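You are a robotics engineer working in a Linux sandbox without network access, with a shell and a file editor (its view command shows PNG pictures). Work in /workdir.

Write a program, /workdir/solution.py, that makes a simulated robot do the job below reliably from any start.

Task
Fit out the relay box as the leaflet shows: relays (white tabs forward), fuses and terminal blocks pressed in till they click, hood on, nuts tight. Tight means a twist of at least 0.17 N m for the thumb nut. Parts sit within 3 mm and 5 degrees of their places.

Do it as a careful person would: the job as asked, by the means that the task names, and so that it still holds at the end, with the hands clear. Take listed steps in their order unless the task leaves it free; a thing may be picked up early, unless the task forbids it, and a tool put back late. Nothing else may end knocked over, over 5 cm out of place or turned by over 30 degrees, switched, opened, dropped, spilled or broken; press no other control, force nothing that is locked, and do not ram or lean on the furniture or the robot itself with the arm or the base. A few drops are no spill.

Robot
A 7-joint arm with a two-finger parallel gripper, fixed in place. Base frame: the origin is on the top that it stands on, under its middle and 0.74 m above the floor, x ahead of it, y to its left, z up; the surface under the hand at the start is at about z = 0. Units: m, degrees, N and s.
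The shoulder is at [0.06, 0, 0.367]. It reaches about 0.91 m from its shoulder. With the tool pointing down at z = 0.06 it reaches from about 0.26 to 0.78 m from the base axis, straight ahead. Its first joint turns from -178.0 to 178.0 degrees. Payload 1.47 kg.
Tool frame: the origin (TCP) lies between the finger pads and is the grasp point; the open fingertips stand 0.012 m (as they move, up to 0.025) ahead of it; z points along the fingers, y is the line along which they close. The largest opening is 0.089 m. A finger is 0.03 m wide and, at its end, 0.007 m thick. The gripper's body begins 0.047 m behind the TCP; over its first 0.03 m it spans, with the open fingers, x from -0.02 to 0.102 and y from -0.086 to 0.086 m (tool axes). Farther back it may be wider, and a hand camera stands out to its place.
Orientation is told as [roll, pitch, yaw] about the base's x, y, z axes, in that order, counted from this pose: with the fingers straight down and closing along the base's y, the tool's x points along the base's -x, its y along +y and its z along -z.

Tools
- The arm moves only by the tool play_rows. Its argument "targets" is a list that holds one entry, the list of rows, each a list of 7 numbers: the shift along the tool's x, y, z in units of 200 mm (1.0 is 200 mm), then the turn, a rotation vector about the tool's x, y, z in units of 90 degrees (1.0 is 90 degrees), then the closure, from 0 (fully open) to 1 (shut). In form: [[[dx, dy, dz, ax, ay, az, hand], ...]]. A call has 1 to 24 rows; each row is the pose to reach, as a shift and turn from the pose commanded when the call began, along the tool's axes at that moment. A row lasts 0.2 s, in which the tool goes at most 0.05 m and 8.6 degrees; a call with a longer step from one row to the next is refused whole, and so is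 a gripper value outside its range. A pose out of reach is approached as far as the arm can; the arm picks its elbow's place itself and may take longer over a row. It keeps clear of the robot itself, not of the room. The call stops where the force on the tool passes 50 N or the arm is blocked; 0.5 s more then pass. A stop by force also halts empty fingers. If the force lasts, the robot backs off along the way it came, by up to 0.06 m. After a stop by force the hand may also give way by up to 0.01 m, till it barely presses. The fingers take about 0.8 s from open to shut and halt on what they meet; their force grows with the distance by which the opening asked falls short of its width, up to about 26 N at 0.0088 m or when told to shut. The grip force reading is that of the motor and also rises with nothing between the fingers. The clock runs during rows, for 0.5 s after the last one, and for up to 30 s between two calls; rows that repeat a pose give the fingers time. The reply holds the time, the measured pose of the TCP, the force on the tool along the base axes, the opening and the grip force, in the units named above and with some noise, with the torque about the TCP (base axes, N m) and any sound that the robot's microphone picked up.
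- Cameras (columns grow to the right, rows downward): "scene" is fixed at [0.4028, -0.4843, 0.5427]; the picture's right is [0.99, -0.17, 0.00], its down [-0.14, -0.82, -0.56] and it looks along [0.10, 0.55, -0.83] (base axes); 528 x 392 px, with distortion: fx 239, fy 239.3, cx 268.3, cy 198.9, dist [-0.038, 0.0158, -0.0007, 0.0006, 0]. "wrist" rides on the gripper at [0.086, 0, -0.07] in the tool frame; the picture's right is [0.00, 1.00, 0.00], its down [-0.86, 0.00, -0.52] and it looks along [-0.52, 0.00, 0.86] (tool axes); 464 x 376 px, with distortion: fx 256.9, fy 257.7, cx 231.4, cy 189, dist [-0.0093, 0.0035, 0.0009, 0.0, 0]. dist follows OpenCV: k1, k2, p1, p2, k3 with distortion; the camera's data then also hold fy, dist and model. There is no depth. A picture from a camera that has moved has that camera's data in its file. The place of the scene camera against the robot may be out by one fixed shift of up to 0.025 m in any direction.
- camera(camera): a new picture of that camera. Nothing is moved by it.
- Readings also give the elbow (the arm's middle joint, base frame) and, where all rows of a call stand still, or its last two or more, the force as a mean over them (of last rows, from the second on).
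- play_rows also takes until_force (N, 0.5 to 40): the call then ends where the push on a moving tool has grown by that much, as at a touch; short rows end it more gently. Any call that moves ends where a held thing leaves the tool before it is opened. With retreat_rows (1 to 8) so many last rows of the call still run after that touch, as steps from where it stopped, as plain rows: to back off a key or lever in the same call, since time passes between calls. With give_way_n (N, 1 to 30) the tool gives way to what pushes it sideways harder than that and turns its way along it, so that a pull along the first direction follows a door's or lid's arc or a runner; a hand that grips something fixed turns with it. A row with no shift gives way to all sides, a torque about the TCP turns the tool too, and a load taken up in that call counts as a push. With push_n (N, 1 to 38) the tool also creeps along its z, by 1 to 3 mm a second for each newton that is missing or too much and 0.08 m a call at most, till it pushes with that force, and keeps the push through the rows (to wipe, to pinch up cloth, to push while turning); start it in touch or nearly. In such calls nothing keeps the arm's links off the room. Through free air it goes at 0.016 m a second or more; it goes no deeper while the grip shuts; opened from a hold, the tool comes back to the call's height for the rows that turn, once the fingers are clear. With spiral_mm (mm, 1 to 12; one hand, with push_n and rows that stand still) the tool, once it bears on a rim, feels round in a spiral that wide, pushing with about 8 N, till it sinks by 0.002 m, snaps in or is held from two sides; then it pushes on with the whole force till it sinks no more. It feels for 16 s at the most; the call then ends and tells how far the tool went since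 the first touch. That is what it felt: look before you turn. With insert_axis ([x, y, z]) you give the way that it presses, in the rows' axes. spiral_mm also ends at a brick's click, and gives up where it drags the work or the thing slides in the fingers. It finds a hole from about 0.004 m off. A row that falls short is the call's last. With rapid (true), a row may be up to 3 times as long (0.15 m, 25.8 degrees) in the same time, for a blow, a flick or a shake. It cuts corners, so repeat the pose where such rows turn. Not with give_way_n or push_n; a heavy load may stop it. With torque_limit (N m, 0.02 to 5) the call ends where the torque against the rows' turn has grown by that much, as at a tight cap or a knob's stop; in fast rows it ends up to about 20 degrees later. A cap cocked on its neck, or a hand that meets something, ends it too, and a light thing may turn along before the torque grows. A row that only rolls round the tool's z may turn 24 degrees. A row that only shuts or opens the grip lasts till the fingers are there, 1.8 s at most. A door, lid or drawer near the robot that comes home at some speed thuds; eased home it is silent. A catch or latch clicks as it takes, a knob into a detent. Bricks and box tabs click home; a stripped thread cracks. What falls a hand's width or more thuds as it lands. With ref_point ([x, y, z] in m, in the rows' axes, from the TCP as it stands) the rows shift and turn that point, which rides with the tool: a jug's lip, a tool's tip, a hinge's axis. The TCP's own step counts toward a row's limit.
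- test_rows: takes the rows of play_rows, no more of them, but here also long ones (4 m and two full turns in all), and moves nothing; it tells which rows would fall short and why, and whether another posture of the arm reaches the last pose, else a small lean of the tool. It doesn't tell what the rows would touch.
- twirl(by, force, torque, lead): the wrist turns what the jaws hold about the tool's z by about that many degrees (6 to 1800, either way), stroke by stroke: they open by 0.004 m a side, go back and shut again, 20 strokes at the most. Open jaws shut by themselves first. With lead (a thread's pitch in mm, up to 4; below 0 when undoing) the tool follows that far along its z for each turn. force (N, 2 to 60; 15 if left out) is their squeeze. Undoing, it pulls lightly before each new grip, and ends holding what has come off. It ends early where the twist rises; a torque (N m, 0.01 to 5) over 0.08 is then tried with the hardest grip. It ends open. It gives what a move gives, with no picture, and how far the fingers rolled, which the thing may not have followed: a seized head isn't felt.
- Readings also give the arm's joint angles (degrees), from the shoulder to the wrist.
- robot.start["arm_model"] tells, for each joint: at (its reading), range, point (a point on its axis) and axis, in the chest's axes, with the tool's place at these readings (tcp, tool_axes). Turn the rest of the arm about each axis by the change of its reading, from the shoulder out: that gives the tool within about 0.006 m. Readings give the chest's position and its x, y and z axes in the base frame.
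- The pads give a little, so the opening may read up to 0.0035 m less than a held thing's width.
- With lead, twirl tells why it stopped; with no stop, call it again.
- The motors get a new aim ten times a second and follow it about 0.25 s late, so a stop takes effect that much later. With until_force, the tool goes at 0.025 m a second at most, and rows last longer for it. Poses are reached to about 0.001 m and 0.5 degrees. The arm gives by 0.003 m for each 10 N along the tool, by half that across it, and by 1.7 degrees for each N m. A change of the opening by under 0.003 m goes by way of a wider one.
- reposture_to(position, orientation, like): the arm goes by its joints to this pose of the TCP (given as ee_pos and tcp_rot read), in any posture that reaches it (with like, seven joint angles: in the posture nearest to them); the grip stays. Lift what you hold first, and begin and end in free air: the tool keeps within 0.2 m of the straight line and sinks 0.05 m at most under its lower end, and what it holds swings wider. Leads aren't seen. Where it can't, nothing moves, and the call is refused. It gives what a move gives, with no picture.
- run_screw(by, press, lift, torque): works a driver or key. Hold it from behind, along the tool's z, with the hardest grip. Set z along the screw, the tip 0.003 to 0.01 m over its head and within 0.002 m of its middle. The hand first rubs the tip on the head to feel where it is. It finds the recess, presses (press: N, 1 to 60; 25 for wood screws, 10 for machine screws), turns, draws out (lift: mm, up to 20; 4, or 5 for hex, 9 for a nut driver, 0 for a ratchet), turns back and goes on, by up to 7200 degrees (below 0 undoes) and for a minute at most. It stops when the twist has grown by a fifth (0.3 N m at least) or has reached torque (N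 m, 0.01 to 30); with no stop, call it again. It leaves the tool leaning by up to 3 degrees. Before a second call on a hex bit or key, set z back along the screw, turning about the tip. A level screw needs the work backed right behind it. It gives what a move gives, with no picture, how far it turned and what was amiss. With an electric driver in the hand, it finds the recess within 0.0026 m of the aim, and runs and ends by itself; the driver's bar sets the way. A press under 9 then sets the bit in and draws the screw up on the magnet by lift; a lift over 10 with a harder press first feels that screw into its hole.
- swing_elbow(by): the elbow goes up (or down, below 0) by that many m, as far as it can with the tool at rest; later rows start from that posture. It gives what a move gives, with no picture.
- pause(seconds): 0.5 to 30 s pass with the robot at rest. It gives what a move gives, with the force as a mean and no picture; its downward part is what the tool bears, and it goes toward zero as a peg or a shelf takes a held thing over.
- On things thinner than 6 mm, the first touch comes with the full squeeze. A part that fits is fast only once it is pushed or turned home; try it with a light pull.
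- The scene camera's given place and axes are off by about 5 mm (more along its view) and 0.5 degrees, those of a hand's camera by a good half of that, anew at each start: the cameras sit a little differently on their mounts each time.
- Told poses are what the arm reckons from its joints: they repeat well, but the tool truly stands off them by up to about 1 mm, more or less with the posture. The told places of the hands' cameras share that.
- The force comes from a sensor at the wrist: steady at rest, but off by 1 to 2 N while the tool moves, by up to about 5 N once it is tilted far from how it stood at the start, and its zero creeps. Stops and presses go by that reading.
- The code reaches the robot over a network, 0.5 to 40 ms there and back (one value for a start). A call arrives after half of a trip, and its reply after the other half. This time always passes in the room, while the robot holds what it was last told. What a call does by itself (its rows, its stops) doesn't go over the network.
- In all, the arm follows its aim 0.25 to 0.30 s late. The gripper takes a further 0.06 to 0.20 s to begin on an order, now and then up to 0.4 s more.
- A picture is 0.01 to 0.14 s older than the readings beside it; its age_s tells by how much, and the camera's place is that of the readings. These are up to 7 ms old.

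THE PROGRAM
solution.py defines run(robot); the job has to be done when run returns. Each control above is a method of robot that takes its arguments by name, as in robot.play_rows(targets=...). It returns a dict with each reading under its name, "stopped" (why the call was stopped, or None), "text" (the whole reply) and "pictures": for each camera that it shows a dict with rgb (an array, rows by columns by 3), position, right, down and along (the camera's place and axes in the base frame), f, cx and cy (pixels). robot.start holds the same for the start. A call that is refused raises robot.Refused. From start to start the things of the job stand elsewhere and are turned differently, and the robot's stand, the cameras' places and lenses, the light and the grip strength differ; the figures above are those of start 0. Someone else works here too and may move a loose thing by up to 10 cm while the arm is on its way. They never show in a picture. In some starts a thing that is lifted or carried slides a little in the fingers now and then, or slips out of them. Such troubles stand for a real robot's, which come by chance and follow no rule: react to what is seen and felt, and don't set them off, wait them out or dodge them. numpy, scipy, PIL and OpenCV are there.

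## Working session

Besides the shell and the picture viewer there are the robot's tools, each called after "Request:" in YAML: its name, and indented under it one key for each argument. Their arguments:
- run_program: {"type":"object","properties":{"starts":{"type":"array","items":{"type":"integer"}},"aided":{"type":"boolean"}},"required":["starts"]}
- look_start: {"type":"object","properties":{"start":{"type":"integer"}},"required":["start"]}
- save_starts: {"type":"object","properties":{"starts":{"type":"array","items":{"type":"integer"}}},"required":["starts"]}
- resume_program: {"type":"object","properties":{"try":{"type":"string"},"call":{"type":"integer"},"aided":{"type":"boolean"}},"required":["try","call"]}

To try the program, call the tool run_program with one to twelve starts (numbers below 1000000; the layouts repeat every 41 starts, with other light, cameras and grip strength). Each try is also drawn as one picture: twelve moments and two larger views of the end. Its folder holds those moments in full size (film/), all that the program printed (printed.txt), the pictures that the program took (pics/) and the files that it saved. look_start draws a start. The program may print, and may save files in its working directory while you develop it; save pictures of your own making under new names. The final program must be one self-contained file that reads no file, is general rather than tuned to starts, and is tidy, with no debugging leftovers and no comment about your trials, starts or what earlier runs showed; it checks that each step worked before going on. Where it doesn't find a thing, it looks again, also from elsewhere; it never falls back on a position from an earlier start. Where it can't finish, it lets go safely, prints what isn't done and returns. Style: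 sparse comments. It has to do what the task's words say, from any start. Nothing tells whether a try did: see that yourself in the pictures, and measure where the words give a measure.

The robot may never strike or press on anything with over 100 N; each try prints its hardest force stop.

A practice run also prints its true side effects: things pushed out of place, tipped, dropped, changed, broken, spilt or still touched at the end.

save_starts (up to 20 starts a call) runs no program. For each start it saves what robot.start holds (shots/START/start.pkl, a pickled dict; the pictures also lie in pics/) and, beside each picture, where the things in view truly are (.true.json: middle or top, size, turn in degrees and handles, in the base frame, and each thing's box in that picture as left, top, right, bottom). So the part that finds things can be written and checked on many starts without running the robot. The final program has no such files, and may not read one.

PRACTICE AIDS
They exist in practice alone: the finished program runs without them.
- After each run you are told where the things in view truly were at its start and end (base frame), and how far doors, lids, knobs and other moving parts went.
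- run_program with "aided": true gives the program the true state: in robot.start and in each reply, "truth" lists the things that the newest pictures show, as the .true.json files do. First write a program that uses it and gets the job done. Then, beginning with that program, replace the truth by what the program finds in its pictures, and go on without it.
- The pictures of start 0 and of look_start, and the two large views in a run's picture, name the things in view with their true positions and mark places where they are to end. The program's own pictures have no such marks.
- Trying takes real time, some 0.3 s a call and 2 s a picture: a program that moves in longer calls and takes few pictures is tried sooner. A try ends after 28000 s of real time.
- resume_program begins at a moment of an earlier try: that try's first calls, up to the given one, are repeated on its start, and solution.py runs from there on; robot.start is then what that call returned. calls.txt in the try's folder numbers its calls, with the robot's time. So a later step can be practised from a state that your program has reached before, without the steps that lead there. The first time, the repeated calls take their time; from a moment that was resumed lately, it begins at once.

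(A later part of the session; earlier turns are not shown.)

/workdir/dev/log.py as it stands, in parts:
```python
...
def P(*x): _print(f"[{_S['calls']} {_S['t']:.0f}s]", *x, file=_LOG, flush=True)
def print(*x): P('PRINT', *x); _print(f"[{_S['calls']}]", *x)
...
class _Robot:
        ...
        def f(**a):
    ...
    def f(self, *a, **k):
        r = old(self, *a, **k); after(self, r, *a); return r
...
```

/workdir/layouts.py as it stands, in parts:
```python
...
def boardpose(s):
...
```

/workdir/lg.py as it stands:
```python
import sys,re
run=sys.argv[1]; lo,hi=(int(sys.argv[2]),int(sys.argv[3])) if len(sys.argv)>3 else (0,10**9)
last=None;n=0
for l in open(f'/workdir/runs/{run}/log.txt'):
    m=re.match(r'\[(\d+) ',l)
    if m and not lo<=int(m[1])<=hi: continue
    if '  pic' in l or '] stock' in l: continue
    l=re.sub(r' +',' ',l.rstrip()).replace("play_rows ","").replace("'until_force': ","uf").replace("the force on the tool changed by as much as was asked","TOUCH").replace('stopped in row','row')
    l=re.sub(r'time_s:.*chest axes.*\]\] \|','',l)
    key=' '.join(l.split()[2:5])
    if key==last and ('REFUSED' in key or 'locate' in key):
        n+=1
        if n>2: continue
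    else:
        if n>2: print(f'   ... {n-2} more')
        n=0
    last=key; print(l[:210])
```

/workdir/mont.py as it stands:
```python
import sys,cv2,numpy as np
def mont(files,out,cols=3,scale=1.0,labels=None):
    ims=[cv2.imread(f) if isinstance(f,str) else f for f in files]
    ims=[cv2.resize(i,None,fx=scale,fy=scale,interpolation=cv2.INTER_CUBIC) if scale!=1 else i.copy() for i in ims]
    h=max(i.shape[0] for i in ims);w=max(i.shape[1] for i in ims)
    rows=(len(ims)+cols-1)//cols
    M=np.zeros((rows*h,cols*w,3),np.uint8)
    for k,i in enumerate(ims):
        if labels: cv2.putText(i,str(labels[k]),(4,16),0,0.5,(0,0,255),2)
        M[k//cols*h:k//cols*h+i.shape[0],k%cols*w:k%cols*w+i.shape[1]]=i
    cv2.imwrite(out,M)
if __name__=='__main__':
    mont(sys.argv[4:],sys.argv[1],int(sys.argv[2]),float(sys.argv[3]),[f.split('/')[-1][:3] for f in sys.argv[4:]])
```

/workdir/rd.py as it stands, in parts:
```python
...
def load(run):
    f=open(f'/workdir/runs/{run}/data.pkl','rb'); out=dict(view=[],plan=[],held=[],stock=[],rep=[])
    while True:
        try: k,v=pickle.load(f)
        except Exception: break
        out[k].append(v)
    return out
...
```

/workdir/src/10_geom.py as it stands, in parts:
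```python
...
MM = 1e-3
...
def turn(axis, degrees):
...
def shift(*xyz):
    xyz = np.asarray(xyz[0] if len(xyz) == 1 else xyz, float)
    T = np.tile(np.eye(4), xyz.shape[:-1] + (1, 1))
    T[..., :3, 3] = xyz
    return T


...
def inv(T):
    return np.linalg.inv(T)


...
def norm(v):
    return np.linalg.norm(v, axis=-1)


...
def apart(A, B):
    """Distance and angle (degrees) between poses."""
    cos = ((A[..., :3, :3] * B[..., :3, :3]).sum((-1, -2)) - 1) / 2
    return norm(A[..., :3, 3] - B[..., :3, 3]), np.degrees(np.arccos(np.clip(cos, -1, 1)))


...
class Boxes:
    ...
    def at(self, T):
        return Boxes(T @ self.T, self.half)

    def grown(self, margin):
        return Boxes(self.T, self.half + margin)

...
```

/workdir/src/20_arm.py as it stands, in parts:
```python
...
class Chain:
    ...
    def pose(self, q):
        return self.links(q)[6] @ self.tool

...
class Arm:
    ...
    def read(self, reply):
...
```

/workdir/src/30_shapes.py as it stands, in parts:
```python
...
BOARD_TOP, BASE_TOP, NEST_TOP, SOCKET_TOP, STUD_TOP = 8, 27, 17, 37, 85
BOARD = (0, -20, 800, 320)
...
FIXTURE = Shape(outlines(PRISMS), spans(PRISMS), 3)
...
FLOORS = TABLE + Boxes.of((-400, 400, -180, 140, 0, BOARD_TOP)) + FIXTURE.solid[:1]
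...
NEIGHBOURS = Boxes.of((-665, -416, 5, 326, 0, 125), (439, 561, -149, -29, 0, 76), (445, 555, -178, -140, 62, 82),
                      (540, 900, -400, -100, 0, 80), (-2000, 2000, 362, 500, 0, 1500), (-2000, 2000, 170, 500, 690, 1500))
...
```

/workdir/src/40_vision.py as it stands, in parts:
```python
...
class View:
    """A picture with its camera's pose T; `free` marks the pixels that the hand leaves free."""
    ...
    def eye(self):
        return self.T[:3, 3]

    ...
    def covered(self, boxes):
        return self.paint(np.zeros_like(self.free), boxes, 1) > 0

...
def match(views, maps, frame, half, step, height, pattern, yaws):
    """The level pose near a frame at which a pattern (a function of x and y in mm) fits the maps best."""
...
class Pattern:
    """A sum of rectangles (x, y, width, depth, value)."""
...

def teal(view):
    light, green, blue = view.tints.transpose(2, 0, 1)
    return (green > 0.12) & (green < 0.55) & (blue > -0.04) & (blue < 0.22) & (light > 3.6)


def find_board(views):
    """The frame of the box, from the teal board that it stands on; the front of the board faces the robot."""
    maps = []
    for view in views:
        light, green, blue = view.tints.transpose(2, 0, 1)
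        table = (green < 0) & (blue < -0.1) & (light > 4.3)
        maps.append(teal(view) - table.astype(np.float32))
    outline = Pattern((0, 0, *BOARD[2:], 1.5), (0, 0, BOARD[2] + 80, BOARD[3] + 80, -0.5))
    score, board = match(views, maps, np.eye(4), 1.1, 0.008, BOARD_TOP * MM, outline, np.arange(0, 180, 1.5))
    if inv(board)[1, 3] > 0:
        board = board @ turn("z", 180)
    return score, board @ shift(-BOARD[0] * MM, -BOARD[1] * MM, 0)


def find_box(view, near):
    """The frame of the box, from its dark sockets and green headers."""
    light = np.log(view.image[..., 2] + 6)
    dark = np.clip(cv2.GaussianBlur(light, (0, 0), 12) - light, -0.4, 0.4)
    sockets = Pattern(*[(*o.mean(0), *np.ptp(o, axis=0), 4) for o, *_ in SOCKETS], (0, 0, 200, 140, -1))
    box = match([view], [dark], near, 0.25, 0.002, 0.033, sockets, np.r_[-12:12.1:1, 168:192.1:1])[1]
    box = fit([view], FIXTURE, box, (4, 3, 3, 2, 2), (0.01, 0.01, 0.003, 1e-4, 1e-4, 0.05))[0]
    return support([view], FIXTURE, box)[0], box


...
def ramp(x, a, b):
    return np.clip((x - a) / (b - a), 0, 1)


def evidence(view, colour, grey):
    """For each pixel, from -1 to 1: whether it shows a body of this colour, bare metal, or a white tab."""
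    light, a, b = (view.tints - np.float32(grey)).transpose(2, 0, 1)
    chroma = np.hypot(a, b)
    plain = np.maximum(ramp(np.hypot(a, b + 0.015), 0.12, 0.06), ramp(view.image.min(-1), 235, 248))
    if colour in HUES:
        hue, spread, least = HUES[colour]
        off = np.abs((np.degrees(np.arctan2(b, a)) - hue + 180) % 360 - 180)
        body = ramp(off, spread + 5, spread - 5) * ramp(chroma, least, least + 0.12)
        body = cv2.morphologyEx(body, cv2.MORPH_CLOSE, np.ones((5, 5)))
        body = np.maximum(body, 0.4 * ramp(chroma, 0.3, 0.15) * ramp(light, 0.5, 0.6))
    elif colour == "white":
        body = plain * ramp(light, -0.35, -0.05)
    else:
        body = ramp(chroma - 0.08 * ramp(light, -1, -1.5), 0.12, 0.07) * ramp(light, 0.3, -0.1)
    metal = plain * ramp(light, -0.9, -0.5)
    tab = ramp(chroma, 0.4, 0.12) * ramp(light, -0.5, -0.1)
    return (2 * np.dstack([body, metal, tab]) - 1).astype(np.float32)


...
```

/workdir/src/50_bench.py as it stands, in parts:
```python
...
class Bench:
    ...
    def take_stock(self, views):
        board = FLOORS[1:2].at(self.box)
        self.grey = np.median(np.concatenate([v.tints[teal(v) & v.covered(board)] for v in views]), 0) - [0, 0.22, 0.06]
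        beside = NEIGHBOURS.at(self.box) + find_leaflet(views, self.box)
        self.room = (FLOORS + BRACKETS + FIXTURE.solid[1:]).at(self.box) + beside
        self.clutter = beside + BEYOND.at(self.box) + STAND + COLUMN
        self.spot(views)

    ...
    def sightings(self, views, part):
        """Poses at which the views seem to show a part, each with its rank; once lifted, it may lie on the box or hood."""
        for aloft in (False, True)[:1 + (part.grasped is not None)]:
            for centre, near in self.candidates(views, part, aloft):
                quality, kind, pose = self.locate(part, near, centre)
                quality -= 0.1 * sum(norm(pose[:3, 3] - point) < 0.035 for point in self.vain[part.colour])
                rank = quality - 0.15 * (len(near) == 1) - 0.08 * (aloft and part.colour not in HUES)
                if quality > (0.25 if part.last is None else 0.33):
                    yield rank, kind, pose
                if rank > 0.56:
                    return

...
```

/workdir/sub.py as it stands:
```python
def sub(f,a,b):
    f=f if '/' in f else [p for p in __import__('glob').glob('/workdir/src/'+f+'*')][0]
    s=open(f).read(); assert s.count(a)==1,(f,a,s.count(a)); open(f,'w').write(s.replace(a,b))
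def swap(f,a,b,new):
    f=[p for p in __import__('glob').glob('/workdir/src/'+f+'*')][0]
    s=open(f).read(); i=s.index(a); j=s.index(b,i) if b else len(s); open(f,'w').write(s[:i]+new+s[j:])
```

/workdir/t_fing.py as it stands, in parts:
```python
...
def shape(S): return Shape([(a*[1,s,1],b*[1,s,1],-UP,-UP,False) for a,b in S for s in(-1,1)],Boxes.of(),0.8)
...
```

```bash
cd /workdir; export OMP_NUM_THREADS=1 OPENBLAS_NUM_THREADS=1; python lg.py 024_start200 500 660 | cut -c1-220; cat src/60_plan.py
```

```text
[501 820s] in hand [0. 0. 0. 0. 0. 0.] w24.1
[503 824s] {uf3} [-96.4 17.2 118.5] F [-0.5 -0.9 0.8] w24.1
[504 825s] {uf3} [-96.7 16.9 110. ] F [-0.4 -1. 1. ] w24.1 row 6: TOUCH; th
[505 826s] pause {'seconds': 0.8} [-96.7 16.9 110. ] F [-0.2 -1.3 1. ] w24.1
[505 826s] proud 5.6 off [-0.3 -0.2 5.6 -0.1 -0.1 -0. ]
[505 826s] proud 5.6 off [-0.3 -0.2 5.6 -0.1 -0.1 -0. ]
[506 888s] twirl {'by': 1800, 'force': 15, 'torque': 0.25, 'lead': 1.0} [-87.3 16.3 107.8] F [-0.3 -1. 0.8] w37.7 [990.0, 7]
[507 949s] twirl {'by': 1800, 'force': 15, 'torque': 0.25, 'lead': 1.0} [-88.1 16.5 106. ] F [ 0.1 -0.8 0.6] w37.7 [910.0, 6]
[508 983s] twirl {'by': 1800, 'force': 15, 'torque': 0.25, 'lead': 1.0} [-87.7 16.4 105.2] F [-0.3 -0.7 0.5] w37.7 the twist at the wrist rose to the torque asked for [272.0, 4]
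[511 986s] REFUSED reposture_to it found no way there; nothing moved [ 31.8 1.6 -17.9 151. 0.9 26.6 23.9] [-41.7 -13.1 59.7 172. 19.2 32.4 158. ]
[511 986s] swing False [ 32. 2. -18. 151. 1. 27. 24.] [-42. -13. 60. 172. 19. 32. 158.]
[517 997s] locate black nut q0.77 [-174.2 -168.9 17.1] lean 0 2 from 0
[517 997s] PLAN black nut seat c9 w24+8 tilt 0/0 [-174.2 -168.9 17.1] -> [87. 17. 84.]
[531 1015s] PRINT black nut: no clear way
[537 1024s] locate black nut q0.79 [-174.3 -169. 17. ] lean 0 2 from 0
[537 1024s] PLAN black nut seat c9 w24+8 tilt 0/0 [-174.3 -169. 17. ] -> [87. 17. 84.]
[542 1034s] shown black nut 1.0 s0.61 [ 0.4 -0. 0. 0. -0. 0. ]
[544 1036s] {uf4} [-174.2 -168.5 63.6] F [-0.5 -0.9 0.7] w32.9
[545 1037s] PRINT black nut: the fingers met something
[550 1044s] locate black nut q0.78 [-174.1 -169. 17.2] lean 0 2 from 0
[550 1044s] PLAN black nut seat c9 w24+8 tilt 0/0 [-174.1 -169. 17.2] -> [87. 17. 84.]
[555 1055s] shown black nut 0.98 s0.71 [ 0.1 0.2 0. 0. -0. 0. ]
[557 1058s] {uf4} [-173.8 -169.2 63.9] F [-0.4 -0.7 0.5] w32.6
[558 1059s] PRINT black nut: the fingers met something
[563 1066s] locate black nut q0.79 [-174.3 -169. 17. ] lean 0 2 from 0
[563 1066s] PLAN black nut seat c9 w24+8 tilt 0/0 [-174.3 -169. 17. ] -> [87. 17. 84.]
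[568 1077s] shown black nut 0.97 s0.69 [ 0.1 0.2 0. 0. 0. -0. ]
[570 1079s] {uf4} [-173.7 -168.4 63.5] F [-0.3 -1.3 0.6] w32.9
[571 1080s] PRINT black nut: the fingers met something
[576 1087s] locate black nut q0.80 [-174.3 -169.2 16.6] lean 0 2 from 0
[576 1087s] PLAN black nut seat c9 w24+8 tilt 0/0 [-174.3 -169.2 16.6] -> [87. 17. 84.]
[589 1103s] PRINT black nut: no clear way
[595 1112s] locate black nut q0.75 [-174.4 -169.2 17. ] lean 0 2 from 0
[595 1112s] PLAN black nut seat c10 w24+8 tilt 0/0 [-174.4 -169.2 17. ] -> [87. 17. 84.]
[600 1122s] shown black nut 0.96 s0.71 [ 0.4 -0.4 0. -0. 0. -0. ]
[602 1126s] {uf4} [-174. -169. 37.8] F [-0.2 -0.4 0.5] w31.8
[604 1129s] {uf7} [-173.2 -169. 77.6] F [ 0. -1. 0.9] w24.4
[604 1129s] took w24.4 [-0.2 0. 0.1 0.1 -0.1 -0.2]
[608 1135s] in hand [0. 0. 0. 0. 0. 0.] w24.4
[610 1138s] {uf3} [ 86.9 16.8 118.8] F [ 0. -0.8 0.6] w24.4
[611 1140s] {uf3} [ 86.8 17. 110.8] F [-0.3 -0.5 0.7] w24.4 row 6: TOUCH; th
[612 1141s] pause {'seconds': 0.8} [ 86.8 17. 110.8] F [-0.1 -1. 0.7] w24.4
[612 1141s] proud 6.1 off [-0. -0.1 6.1 -0.2 0.1 0.1]
[612 1141s] proud 6.1 off [-0. -0.1 6.1 -0.2 0.1 0.1]
[613 1203s] twirl {'by': 1800, 'force': 15, 'torque': 0.25, 'lead': 1.0} [ 86.1 17. 108.9] F [-0.3 -1. 0.8] w37.7 [1030.0, 7]
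[614 1263s] twirl {'by': 1800, 'force': 15, 'torque': 0.25, 'lead': 1.0} [ 86.1 16.9 105.5] F [-0.6 -0.9 1.1] w37.7 [900.0, 6]
[615 1297s] twirl {'by': 1800, 'force': 15, 'torque': 0.25, 'lead': 1.0} [ 87.1 17.1 104.8] F [-0.3 -1.1 1.1] w37.7 the twist at the wrist rose to the torque asked for [232.0, 4]
[618 1303s] {uf8} [ 87.3 17.8 200.9] F [-0.3 -1.1 1.1] w36.3
[618 1303s] PRINT The relay box is fitted out.
[618 1303s] END cpu 143 []
# ---------------------------------------------------------------- planning grasps

STEEPEST = 63
WRIST_ROLL = np.array([0, 0, 0, 0, 1.6, 0, 0.4])
Move = namedtuple("Move", "cost grasp width opening rough goal first second")


def twins(kind, pose):
    """The poses in which a part looks the same."""
    return pose @ turn("z", np.arange(0, 360, {RELAY: 360, NUT: 30}.get(kind, 180)))


class Grasps:
    """Tool poses in a part's frame, with the fingertips level with its middle; `way` numbers their directions.

    The fingers close along the y axis of `frame` on a body with the half sizes `half`, or on its `outline` (x, z),
    and stop `short` of its far end.
    """

    def __init__(self, frame, half, angles, sides, yaws=(0, 180), cost=0, outline=None, short=0.5 * MM):
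        self.width, self.cost, self.area = 2 * half[1], cost, max(4 * half[0] * half[2], 200e-6)
        face = half * np.array(list(product(np.linspace(-0.95, 0.95, 14), [0], np.linspace(-0.95, 0.95, 14))))
        if outline is not None:
            planes = ConvexHull(outline).equations
            inside = (face[:, ::2] @ planes[:, :2].T + planes[:, 2] < 0).all(1)
            face, self.area = face[inside], self.area * inside.mean()
        rows = []
        for way, (angle, yaw) in enumerate(product(angles, yaws)):
            tool = turn("y", angle) @ DOWN
            x, _, z = (face @ tool[:3, :3]).T
            for side in np.array(sides) * MM:
                under = np.abs(x - side) < 0.0145
                if under.mean() > 0.3:
                    rows.append((way, frame @ turn("z", yaw) @ tool @ shift(side, 0, -fingertip(self.width)), side,
                                 np.where(under, z, np.inf), min(z[under].min() + 0.017, z.max() - short)))
        self.way, self.poses, self.side, self.spots, self.deepest = (np.array(column) for column in zip(*rows))

    def at(self, index, depth):
        return self.poses[index] @ shift(depth[:, None] * UP)

    def hold(self, index, depth):
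        """The side (mm) of a square as large as the patch that a pad covers."""
        return np.sqrt((self.spots[index] < depth[:, None]).mean(1) * self.area) / MM

    def narrow(self, index, depth, pose, shape, obstacles):
        """Of these grasps, those that can take a part at a pose, and how deep they can go."""
        keep = (pose @ self.poses[index])[:, 2, 2] < -np.cos(np.radians(STEEPEST))
        index, high = index[keep], depth[keep]
        low = np.minimum(np.quantile(self.spots[index], min(45e-6 / self.area, 1), axis=1, method="lower"), high)
        obstacles = obstacles[obstacles.distance(pose[:3, 3]) < 0.26]
        keep = shape.gap(pose @ self.at(index, low), obstacles, MM) > 0.4 * MM
        index, low, high = index[keep], low[keep], high[keep]
        for share in (1, 0.5, 0.5, 0.5, 0.5):
            middle, todo = low + share * (high - low), high - low > 0.4 * MM
            free = np.ones(len(index), bool)
            free[todo] = shape.gap(pose @ self.at(index[todo], middle[todo]), obstacles, MM) > 0.4 * MM
            low, high = np.where(free & todo, middle, low), np.where(free, high, middle)
        keep = self.hold(index, low) > 6.3
        return index[keep], low[keep]

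    def best(self, index, depth):
        """The firmest grasp for each direction, and its cost."""
        cost = self.cost + 70 / self.hold(index, depth) + np.abs(self.side[index]) * 40
        order = np.argsort(cost)
        order = order[np.unique(self.way[index[order]], return_index=True)[1]]
        return index[order], depth[order], cost[order]


def square_grasps(kind, from_top):
    """Grasps with the pads flat on two sides of a part."""
    angles, sides = ([0], range(-6, 7, 3)) if from_top else (range(-180, 180, 5), range(-21, 22, 3))
    if kind is NUT:
        return [Grasps(np.eye(4), kind.half * [0.15, 1, 1], angles[::2], range(-12, 13, 3), range(0, 360, 30))]
    rim = np.array([0, MM * (kind is FUSE), 0])
    frames = [(np.eye(4), kind.half), (turn("z", 90), kind.half[[1, 0, 2]])][:1 if kind is HOOD else 2]
    return [Grasps(frame, half + rim, angles, sides, short=(2.5 if from_top else 0.5) * MM) for frame, half in frames]


def rough_grasps(kind, pose):
    """Grasps from above across a part as it lies; it may turn as the fingers close."""
    found, flat = [], np.abs(pose[2, :3]).argmin()
    for yaw in np.arange(0, 180, 7.5):
        frame = inv(pose) @ shift(pose[:3, 3]) @ turn("z", heading(pose[:3, flat]) + yaw)
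        corners = apply(inv(frame), kind.corners)
        low, high = corners.min(0), corners.max(0)
        body = apply(inv(frame), CORNERS * kind.half) - (low + high) / 2
        found.append(Grasps(frame @ shift((low + high) / 2), (high - low) / 2 * [0.6, 1, 1], range(-48, 49, 6), range(-9, 10, 3),
                            cost=1 + 6 * abs(np.sin(np.radians(2 * yaw))), outline=body[:, ::2]))
    return found


def way_out(tool, shape, obstacles):
    """Poses by which a hand and its load come up from a grasp: directly or, from under something, sideways first."""
    ways = [[lifted(tool)]]
    for far, height, bearing in product(np.arange(0.02, 0.11, 0.02), (0.005, 0.01), range(0, 360, 15)):
        aside = shift(apply(turn("z", bearing), [far, 0, height])) @ tool
        ways.append([raised(tool, height), aside, lifted(aside)])
    merits = []
    for way in ways:
        gaps = shape.gap(np.concatenate([between(a, b, 6) for a, b in zip([tool] + way, way)]), obstacles)
        if not merits and gaps.min() > min(shape.gap(tool, obstacles)[0] - MM, 2 * MM):
            return way
        merits.append(2 * min(gaps.min(), 3 * MM) + gaps[-1] / 2 + gaps.mean() / 4 - 0.02 * apart(tool, way[-1])[0])
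    return ways[np.argmax(merits)]


def moves(chain, tables, pose, goals, obstacles, shunned):
    """Ways to take a part from a pose to any of the goals with one of the grasps in the tables, the best first.

    Tool poses like the shunned ones come last.
    """
    def effort(tools, near=0, pull=0):
        postures, cost = chain.solve(tools, near, pull)
        cost += (lean(tools @ DOWN) / 55) ** 4 + (postures[:, 6] / 150) ** 2
        for tool in shunned:
            way, angle = apart(tools, tool)
            cost += 12 * ((way < 0.03) & (angle < 25))
        return postures, np.where(chain.gap(postures, obstacles) > 0.006, cost, np.inf)

    def approach(tool, posture, shape, ends):
        """The posture at the first of the ends, if the ways to all of them are clear."""
        path = np.concatenate([between(tool, end, 5) for end in ends])
        postures, cost = chain.solve(np.array(ends), posture, 10)
        if cost.max() < 30 and shape.gap(path, obstacles, MM).min() > 0 and chain.gap(postures, obstacles).min() > 0.006:
            return postures[0]

    found = []
    for grasps in tables:
        for spare in (8 * MM, 4.5 * MM):
            shape = hand(grasps.width + spare, grasps.width)
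            index, depth = grasps.narrow(np.arange(len(grasps.way)), grasps.deepest, pose, shape, obstacles)
            picks, deep, grip = grasps.best(index, depth)
            first, cost = np.zeros((grasps.way.max() + 1, 7)), np.full(grasps.way.max() + 1, np.inf)
            first[grasps.way[picks]], cost[grasps.way[picks]] = effort(pose @ grasps.at(picks, deep))
            keep, before = cost[grasps.way[index]] < 25, len(found)
            for goal in goals if keep.any() else ():
                both, deep, grip = grasps.best(*grasps.narrow(index[keep], depth[keep], goal, shape, obstacles))
                tools = grasps.at(both, deep)
                second, total = effort(goal @ tools, first[grasps.way[both]], WRIST_ROLL)
                total += grip + cost[grasps.way[both]] + 3 * (spare < 8 * MM) + 3 * apart(pose, goal)[0]
                found += [Move(total[i], tools[i], grasps.width, grasps.width + spare, grasps.cost > 0, goal,
                               first[grasps.way[both[i]]], second[i]) for i in np.nonzero(total < 45)[0]]
            if min((move.cost for move in found[before:]), default=np.inf) < 12:
                break
    for move in sorted(found, key=lambda move: move.cost):
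        shape, a, b = hand(move.opening, move.width), pose @ move.grasp, move.goal @ move.grasp
        first = approach(a, move.first, shape, [backed(a), lifted(a)])
        second = None if first is None else approach(b, move.second, shape, [raised(b), backed(b)])
        if second is not None:
            yield move._replace(first=first, second=second)
```

```bash
cd /workdir; export OMP_NUM_THREADS=1 OPENBLAS_NUM_THREADS=1; cp -r src src_024; python - <<'E'
from sub import *
swap('40','def teal(view):','def find_box(',
'''def find_board(views):
    """The frame of the box, from the teal board that it stands on; the front of the board faces the robot."""
    outline = Pattern((0, 0, *BOARD[2:], 1.5), (0, 0, BOARD[2] + 80, BOARD[3] + 80, -0.5))
    found = []
    for cast in (0, -0.08, 0.08, -0.16, 0.16):
        maps = []
        for view in views:
            light, green, blue = (view.tints - [0, cast, cast / 2]).transpose(2, 0, 1)
            teal = (green > 0.12) & (green < 0.55) & (blue > -0.04) & (blue < 0.22) & (light > 3.6)
            table = (green < 0) & (blue < -0.1) & (light > 4.3)
            maps.append(teal - table.astype(np.float32))
        found.append(match(views, maps, np.eye(4), 1.1, 0.008, BOARD_TOP * MM, outline, np.arange(0, 180, 1.5)))
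        if found[-1][0] > 0.41:
            break
    score, board = max(found, key=lambda one: one[0])
    if inv(board)[1, 3] > 0:
        board = board @ turn("z", 180)
    return score, board @ shift(-BOARD[0] * MM, -BOARD[1] * MM, 0)


''')
sub('40','''    plain = np.maximum(ramp(np.hypot(a, b + 0.015), 0.12, 0.06), ramp(view.image.min(-1), 235, 248))
''','''    red, green, blue = ramp(view.image, 252, 238).transpose(2, 0, 1)  # a clipped channel tells nothing
    plain = ramp(np.hypot(a * np.where(a > 0, red, green), (b + 0.015) * np.where(b > 0, green, blue)), 0.12, 0.06)
''')
sub('50','''        board = FLOORS[1:2].at(self.box)
        self.grey = np.median(np.concatenate([v.tints[teal(v) & v.covered(board)] for v in views]), 0) - [0, 0.22, 0.06]
''','''        board, on_it = FLOORS[1:2].grown([-0.01, -0.01, 0]).at(self.box), (FIXTURE.solid + NEIGHBOURS).at(self.box)
        tints = np.concatenate([v.tints[v.covered(board) & ~v.covered(on_it) & (v.free > 0)] for v in views])
        self.grey = np.median(tints[norm((tints - np.median(tints, 0))[:, 1:]) < 0.08], 0) - [0, 0.22, 0.06]
''')
sub('50','''quality -= 0.1 * sum(norm(pose[:3, 3] - point) < 0.035 for point in self.vain[part.colour])''',
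'''quality -= 0.1 * min(sum(norm(pose[:3, 3] - point) < 0.035 for point in self.vain[part.colour]), 3)''')
E
cat > t_cast2.py <<'E'
from lib import *
import glob
from multiprocessing import Pool
cv2.setNumThreads(1)
def one(f):
    st=pickle.load(open(f,'rb')); P=st['pictures']; out=f.split('/')[1]
    sc,B=find_board([View(p) for p in P.values()]); out+=' %.2f'%sc
    for gs,gw in (((1.17,1,.93),(1,1,1)),((.85,1,1.07),(1,1,1)),((1.17,1,1.04),(.88,1,1.05)),((.5,.5,.5),(1,1,1)),((1.4,1.4,1.4),(1,1,1))):
        V=[View(dict(p,rgb=np.clip(p['rgb']*np.array(g),0,255).astype(np.uint8))) for p,g in zip(P.values(),(gs,gw))]
        s,b=find_board(V); w,a=apart(b,B); out+=' | %.2f %3.0f %.0f'%(s,w*1e3,a)+('!!' if w>.04 or a>4 or s<.3 else '')
    return out
for o in Pool(2).imap(one,sorted(glob.glob('shots/1[2-6][0-9]/start.pkl'))[::2]): print(o,flush=True)
E
time python t_cast2.py
```

```text
123 0.51 | 0.48   0 0 | 0.57   0 0 | 0.45   8 0 | 0.51   0 0 | 0.50   0 0
125 0.45 | 0.43   0 0 | 0.51 788 152!! | 0.50 507 46!! | 0.45   0 0 | 0.45   0 0
127 0.45 | 0.45   0 0 | 0.58  11 0 | 0.49 352 110!! | 0.44   0 0 | 0.45   0 0
129 0.52 | 0.49   0 0 | 0.57   8 0 | 0.48   1 2 | 0.51   1 2 | 0.50   1 2
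131 0.48 | 0.46  11 0 | 0.53   8 0 | 0.46 164 110!! | 0.47   0 0 | 0.48   0 0
133 0.46 | 0.42  11 0 | 0.56   0 0 | 0.45 283 110!! | 0.45   0 0 | 0.46   0 0
135 0.49 | 0.46   0 0 | 0.57   8 0 | 0.48   8 0 | 0.46   8 0 | 0.49   0 0
137 0.51 | 0.43   7 2 | 0.58   0 0 | 0.47  11 2 | 0.50   1 2 | 0.51   0 0
139 0.48 | 0.46   0 0 | 0.56  23 0 | 0.48  11 0 | 0.46   0 0 | 0.48   0 0
141 0.50 | 0.48   0 0 | 0.56   8 0 | 0.51   8 0 | 0.49   8 0 | 0.49   0 0
143 0.51 | 0.49   0 0 | 0.60   0 0 | 0.48   1 2 | 0.50   0 0 | 0.51   0 0
145 0.44 | 0.46   1 3 | 0.52   8 0 | 0.42   8 0 | 0.42   0 0 | 0.43   8 0
147 0.42 | 0.50   0 0 | 0.51 1537 45!! | 0.47 316 30!! | 0.46  11 0 | 0.43   0 0
149 0.46 | 0.42   0 0 | 0.55  11 0 | 0.48 121 134!! | 0.45   0 0 | 0.46   0 0
151 0.45 | 0.53   0 0 | 0.54   0 0 | 0.48 646 0!! | 0.43   0 0 | 0.44   0 0
153 0.52 | 0.49   0 0 | 0.58  12 2 | 0.51   8 0 | 0.52   0 0 | 0.52   0 0
155 0.51 | 0.47  11 0 | 0.58  11 0 | 0.50 181 110!! | 0.51   0 0 | 0.51   0 0
157 0.51 | 0.38  15 2 | 0.52   0 0 | 0.47 510 115!! | 0.51 662 3!! | 0.51   6 4!!
159 0.44 | 0.55  12 1 | 0.57  11 0 | 0.46 229 110!! | 0.44   0 0 | 0.44   8 1
161 0.48 | 0.44  11 0 | 0.54   8 0 | 0.48 394 136!! | 0.45   0 0 | 0.48   0 0
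real	0m41.592s
user	1m18.957s
sys	0m0.627s
```

```bash
cd /workdir; export OMP_NUM_THREADS=1 OPENBLAS_NUM_THREADS=1; python - <<'E'
from sub import *
swap('40','def find_board(views):','def find_box(',
'''def find_board(views):
    """The frame of the box, from the teal board that it stands on; the front of the board faces the robot."""
    maps = []
    for view in views:
        light, green, blue = view.tints.transpose(2, 0, 1)
        teal = green + blue / 2
        table = np.median(teal[light > np.quantile(light, 0.6)])
        maps.append(2 * ramp(teal - table, 0.17, 0.3) * ramp(green - blue, -0.1, 0) * ramp(light, 3.2, 3.6) - 1)
    outline = Pattern((0, 0, *BOARD[2:], 2), (0, 0, BOARD[2] + 80, BOARD[3] + 80, -1))
    score, board = match(views, maps, np.eye(4), 1.1, 0.008, BOARD_TOP * MM, outline, np.arange(0, 180, 1.5))
    if inv(board)[1, 3] > 0:
        board = board @ turn("z", 180)
    return score, board @ shift(-BOARD[0] * MM, -BOARD[1] * MM, 0)


''')
E
cat > t_cast2.py <<'E'
from lib import *
import glob
from multiprocessing import Pool
cv2.setNumThreads(1)
old=dict(globals()); exec(open('src_024/40_vision.py').read(),old)
def one(f):
    st=pickle.load(open(f,'rb')); P=st['pictures']; out=f.split('/')[1]
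    sc,B=old['find_board']([View(p) for p in P.values()]); out+=' %.2f'%sc
    for gs,gw in (((1,1,1),(1,1,1)),((1.17,1,.93),(1,1,1)),((.85,1,1.07),(1,1,1)),((1.17,1,1.04),(.88,1,1.05)),((.5,.5,.5),(1,1,1)),((1.4,1.4,1.4),(1,1,1))):
        V=[View(dict(p,rgb=np.clip(p['rgb']*np.array(g),0,255).astype(np.uint8))) for p,g in zip(P.values(),(gs,gw))]
        s,b=find_board(V); w,a=apart(b,B); out+=' | %.2f %3.0f %.0f'%(s,w*1e3,a)+('!!' if w>.04 or a>4 else '')
    return out
for o in Pool(2).imap(one,sorted(glob.glob('shots/1[2-6][0-9]/start.pkl'))[::int(sys.argv[1])]): print(o,flush=True)
E
time python t_cast2.py 1
```

```text
123 0.51 | 0.31   0 0 | 0.31   0 0 | 0.31   0 0 | 0.29   0 0 | 0.29   0 0 | 0.24   0 0
124 0.43 | 0.21   1 1 | 0.21   1 1 | 0.20   1 1 | 0.16   1 1 | 0.18   1 1 | 0.14   1 1
numpy/_core/fromnumeric.py:3860: RuntimeWarning: Mean of empty slice.
  return _methods._mean(a, axis=axis, dtype=dtype,
numpy/_core/_methods.py:144: RuntimeWarning: invalid value encountered in divide
  ret = ret.dtype.type(ret / rcount)
multiprocessing.pool.RemoteTraceback: 
"""
Traceback (most recent call last):
ValueError: not enough values to unpack (expected 2, got 0)

During handling of the above exception, another exception occurred:

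Traceback (most recent call last):
  File "/workdir/t_cast2.py", line 11, in one
    s,b=find_board(V); w,a=apart(b,B); out+=' | %.2f %3.0f %.0f'%(s,w*1e3,a)+('!!' if w>.04 or a>4 else '')
        ~~~~~~~~~~^^^
  File "/workdir/src/40_vision.py", line 216, in find_board
    if inv(board)[1, 3] > 0:
       ~~~^^^^^^^
  File "/workdir/src/10_geom.py", line 75, in inv
    return np.linalg.inv(T)
           ~~~~~~~~~~~~~^^^
numpy.linalg.LinAlgError: 0-dimensional array given. Array must be at least two-dimensional
"""

The above exception was the direct cause of the following exception:

Traceback (most recent call last):
  File "/workdir/t_cast2.py", line 13, in <module>
    for o in Pool(2).imap(one,sorted(glob.glob('shots/1[2-6][0-9]/start.pkl'))[::int(sys.argv[1])]): print(o,flush=True)
             ~~~~~~~~~~~~^^^^^^^^^^^^^^^^^^^^^^^^^^^^^^^^^^^^^^^^^^^^^^^^^^^^^^^^^^^^^^^^^^^^^^^^^^
numpy.linalg.LinAlgError: 0-dimensional array given. Array must be at least two-dimensional

real	0m6.784s
user	0m12.801s
sys	0m0.128s
```

```bash
cd /workdir; export OMP_NUM_THREADS=1 OPENBLAS_NUM_THREADS=1; python - <<'E'
from sub import *
swap('40','def find_board(views):','def find_box(',
'''def find_board(views):
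    """The frame of the box, from the teal board that it stands on; the front of the board faces the robot."""
    outline = Pattern((0, 0, *BOARD[2:], 3.5), (0, 0, BOARD[2] + 80, BOARD[3] + 80, -2.5))
    found = []
    for cast in (0, -0.12, 0.12):
        maps = []
        for view in views:
            light, green, blue = (view.tints - [0, cast, cast / 2]).transpose(2, 0, 1)
            teal = ramp(green, 0.06, 0.14) * (green < 0.55) * (np.abs(blue - 0.09) < 0.16) * (light > 3.6)
            maps.append((2 * teal - 1).astype(np.float32))
        found.append(match(views, maps, np.eye(4), 1.1, 0.008, BOARD_TOP * MM, outline, np.arange(0, 180, 1.5)))
    score, board = max(found, key=lambda one: one[0])
    if inv(board)[1, 3] > 0:
        board = board @ turn("z", 180)
    return score, board @ shift(-BOARD[0] * MM, -BOARD[1] * MM, 0)


''')
E
time python t_cast2.py 1
```

```text
123 0.51 | 0.47  11 0 | 0.47   0 0 | 0.43  11 0 | 0.31   8 0 | 0.47   0 0 | 0.47  11 0
124 0.43 | 0.39   8 1 | 0.38   0 0 | 0.30  11 0 | 0.27   8 0 | 0.39   8 1 | 0.37   8 1
125 0.45 | 0.44   8 0 | 0.45  11 0 | 0.41  23 0 | 0.33  11 0 | 0.44  11 0 | 0.43   8 0
126 0.50 | 0.46   0 0 | 0.49   0 0 | 0.38   0 0 | 0.42   8 0 | 0.46   0 0 | 0.46   0 0
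127 0.45 | 0.49  11 0 | 0.44  11 0 | 0.35  23 0 | 0.31   0 0 | 0.49  11 0 | 0.44  18 0
128 0.49 | 0.49   8 0 | 0.47   0 0 | 0.45   0 0 | 0.40   0 0 | 0.48   8 0 | 0.47   0 0
129 0.52 | 0.54   0 0 | 0.51   0 0 | 0.38   0 0 | 0.34   0 0 | 0.54   0 0 | 0.49   0 0
130 0.47 | 0.50   9 2 | 0.41   1 2 | 0.49   9 2 | 0.40   1 2 | 0.49   9 2 | 0.50   9 2
131 0.48 | 0.46  11 0 | 0.49   8 0 | 0.41  12 1 | 0.35   8 0 | 0.45  11 0 | 0.46  11 0
132 0.44 | 0.53   1 2 | 0.44   0 0 | 0.44   8 0 | 0.32   8 0 | 0.52   1 2 | 0.50   8 2
133 0.46 | 0.48   0 0 | 0.46   0 0 | 0.43   0 0 | 0.32   0 0 | 0.48   0 0 | 0.45   0 0
134 0.43 | 0.49   1 2 | 0.43   1 2 | 0.37   9 2 | 0.26   9 2 | 0.48   1 2 | 0.42   1 2
135 0.49 | 0.54   8 0 | 0.49   0 0 | 0.44   8 0 | 0.34  11 0 | 0.53   8 0 | 0.54   8 0
136 0.45 | 0.47   8 0 | 0.39   8 0 | 0.46   0 0 | 0.27  12 3 | 0.47   8 0 | 0.43   0 0
137 0.51 | 0.49   1 3 | 0.45   0 0 | 0.44   9 3 | 0.31   9 3 | 0.49   1 3 | 0.49   1 3
138 0.47 | 0.42   1 1 | 0.41   1 1 | 0.41   1 1 | 0.38   8 1 | 0.42   8 1 | 0.42   1 1
139 0.48 | 0.47  23 0 | 0.48   0 0 | 0.38   0 0 | 0.33   0 0 | 0.48  11 0 | 0.46  23 0
140 0.50 | 0.47   8 1 | 0.50   8 1 | 0.40   8 1 | 0.38   1 1 | 0.46   8 1 | 0.47   8 1
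141 0.50 | 0.45   7 2 | 0.45   7 2 | 0.37  11 2 | 0.41   7 2 | 0.44   7 2 | 0.41   9 2
142 0.46 | 0.42   0 0 | 0.43   0 0 | 0.39   0 0 | 0.36   8 0 | 0.41   0 0 | 0.42   0 0
143 0.51 | 0.55   1 2 | 0.51   0 0 | 0.42   9 2 | 0.31   9 2 | 0.55   1 2 | 0.53   1 2
144 0.44 | 0.41   1 2 | 0.39   7 2 | 0.32  18 0 | 0.30  12 2 | 0.37  80 2!! | 0.41   9 2
145 0.44 | 0.41  11 0 | 0.40   1 3 | 0.42   1 3 | 0.40   1 3 | 0.43   9 2 | 0.41   1 3
146 0.47 | 0.45   8 0 | 0.45   8 1 | 0.41   8 1 | 0.33   8 1 | 0.44   8 0 | 0.45   8 1
147 0.42 | 0.37   0 0 | 0.37   8 0 | 0.35   0 0 | 0.33   0 0 | 0.36   8 1 | 0.37   0 0
148 0.52 | 0.46   0 0 | 0.47   0 0 | 0.41   0 0 | 0.36   8 0 | 0.45   0 0 | 0.46   0 0
149 0.46 | 0.46  11 0 | 0.46   0 0 | 0.41  11 0 | 0.28   0 0 | 0.46  11 0 | 0.46  11 0
150 0.46 | 0.43   0 0 | 0.44   0 0 | 0.40   0 0 | 0.38   0 0 | 0.43   0 0 | 0.43   0 0
151 0.45 | 0.53   1 2 | 0.44   1 2 | 0.47   1 2 | 0.42   1 2 | 0.52   1 2 | 0.45   9 2
152 0.47 | 0.52   0 0 | 0.49   0 0 | 0.38   0 0 | 0.34   8 0 | 0.52   0 0 | 0.50  11 0
153 0.52 | 0.48  12 2 | 0.49   1 2 | 0.32  12 2 | 0.37   8 2 | 0.48  12 2 | 0.46   1 2
154 0.46 | 0.46   0 0 | 0.50   0 0 | 0.42   0 0 | 0.34   0 0 | 0.46   0 0 | 0.46   0 0
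155 0.51 | 0.49  23 0 | 0.51  11 0 | 0.43  23 0 | 0.35  11 0 | 0.49  23 0 | 0.49  23 0
156 0.43 | 0.50   0 0 | 0.39   0 0 | 0.42   0 0 | 0.35   8 0 | 0.50   0 0 | 0.42   0 0
157 0.36 | 0.32   9 2 | 0.30 151 3!! | 0.27  58 0!! | 0.26 152 3!! | 0.30  17 2 | 0.32   9 2
158 0.49 | 0.46   8 0 | 0.47   0 0 | 0.42   0 0 | 0.33   0 0 | 0.45   0 0 | 0.46   0 0
159 0.44 | 0.48   8 0 | 0.42   8 1 | 0.38   8 1 | 0.27   8 0 | 0.48   8 1 | 0.38   8 1
160 0.45 | 0.48   0 0 | 0.45   0 0 | 0.42   0 0 | 0.37   0 0 | 0.47   0 0 | 0.48   0 0
161 0.48 | 0.46   8 0 | 0.45   0 0 | 0.42   0 0 | 0.31   0 0 | 0.45   8 0 | 0.45   0 0
162 0.39 | 0.43   0 0 | 0.35   0 0 | 0.39   8 0 | 0.28  11 0 | 0.43   0 0 | 0.36  11 0
real	3m0.434s
user	5m52.938s
sys	0m1.055s
```

```bash
cd /workdir; export OMP_NUM_THREADS=1 OPENBLAS_NUM_THREADS=1; cat > t_cast3.py <<'E'
from lib import *
import glob
from layouts import boardpose
from multiprocessing import Pool
cv2.setNumThreads(1)
old=dict(globals()); exec(open('src_024/40_vision.py').read(),old)
def one(f):
    st=pickle.load(open(f,'rb')); P=st['pictures']; s=int(f.split('/')[1]); b=boardpose(s)
    if b is None: return [s]+[np.nan]*6
    T=shift(b[1]);T[:3,:3]=b[0];T=T@shift(0,.02,0); out=[s]
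    for fb in (old['find_board'],find_board):
        sc,B=fb([View(p) for p in P.values()]); w,a=apart(T,B); out+=[sc,w*1e3,a]
    return out
R=np.array(Pool(2).map(one,sorted(glob.glob('shots/*/start.pkl'))))
print(np.nanmedian(R,0)); print(R[np.argsort(-R[:,5])[:10]]); print(R[np.argsort(-R[:,2])[:6]]); print(R[np.argsort(R[:,4])[:6]])
E
time python t_cast3.py; python -c "
import cv2,numpy as np
a=cv2.imread('shots/157/pics/000_scene.png');b=cv2.imread('shots/157/pics/000_wrist.png');b=cv2.copyMakeBorder(b,0,a.shape[0]-b.shape[0],0,0,0);cv2.imwrite('v/m.png',np.hstack([a,b]))"
```

```text
[42.    0.47  9.83  0.    0.46  9.2   0.  ]
[[  4.     0.44  32.72   0.     0.46  43.98   0.  ]
 [  3.     0.47  13.     0.     0.46  37.64   0.  ]
 [  7.     0.52  39.88   1.5    0.41  37.39   1.5 ]
 [147.     0.42  35.9    0.     0.37  35.9    0.  ]
 [155.     0.51  12.86   0.     0.49  33.07   0.  ]
 [ 17.     0.5   19.61   0.     0.4   32.51   0.  ]
 [161.     0.48  32.44   0.     0.46  29.47   0.  ]
 [  6.     0.46  19.48   1.5    0.43  28.62   1.5 ]
 [ 37.     0.43  16.51   0.     0.46  27.72   0.  ]
 [  5.     0.42  21.27   0.     0.49  27.5    0.  ]]
[[  7.     0.52  39.88   1.5    0.41  37.39   1.5 ]
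 [147.     0.42  35.9    0.     0.37  35.9    0.  ]
 [  4.     0.44  32.72   0.     0.46  43.98   0.  ]
 [161.     0.48  32.44   0.     0.46  29.47   0.  ]
 [139.     0.48  26.31   0.     0.47   4.52   0.  ]
 [125.     0.45  24.91   0.     0.44  19.3    0.  ]]
[[147.     0.42  35.9    0.     0.37  35.9    0.  ]
 [124.     0.43   9.83   0.     0.39   3.08   1.5 ]
 [  1.     0.43   9.83   0.     0.39   9.57   1.5 ]
 [ 17.     0.5   19.61   0.     0.4   32.51   0.  ]
 [144.     0.44  14.42   0.     0.41  14.86   1.5 ]
 [  7.     0.52  39.88   1.5    0.41  37.39   1.5 ]]
real	1m19.142s
user	2m30.618s
sys	0m1.632s
```

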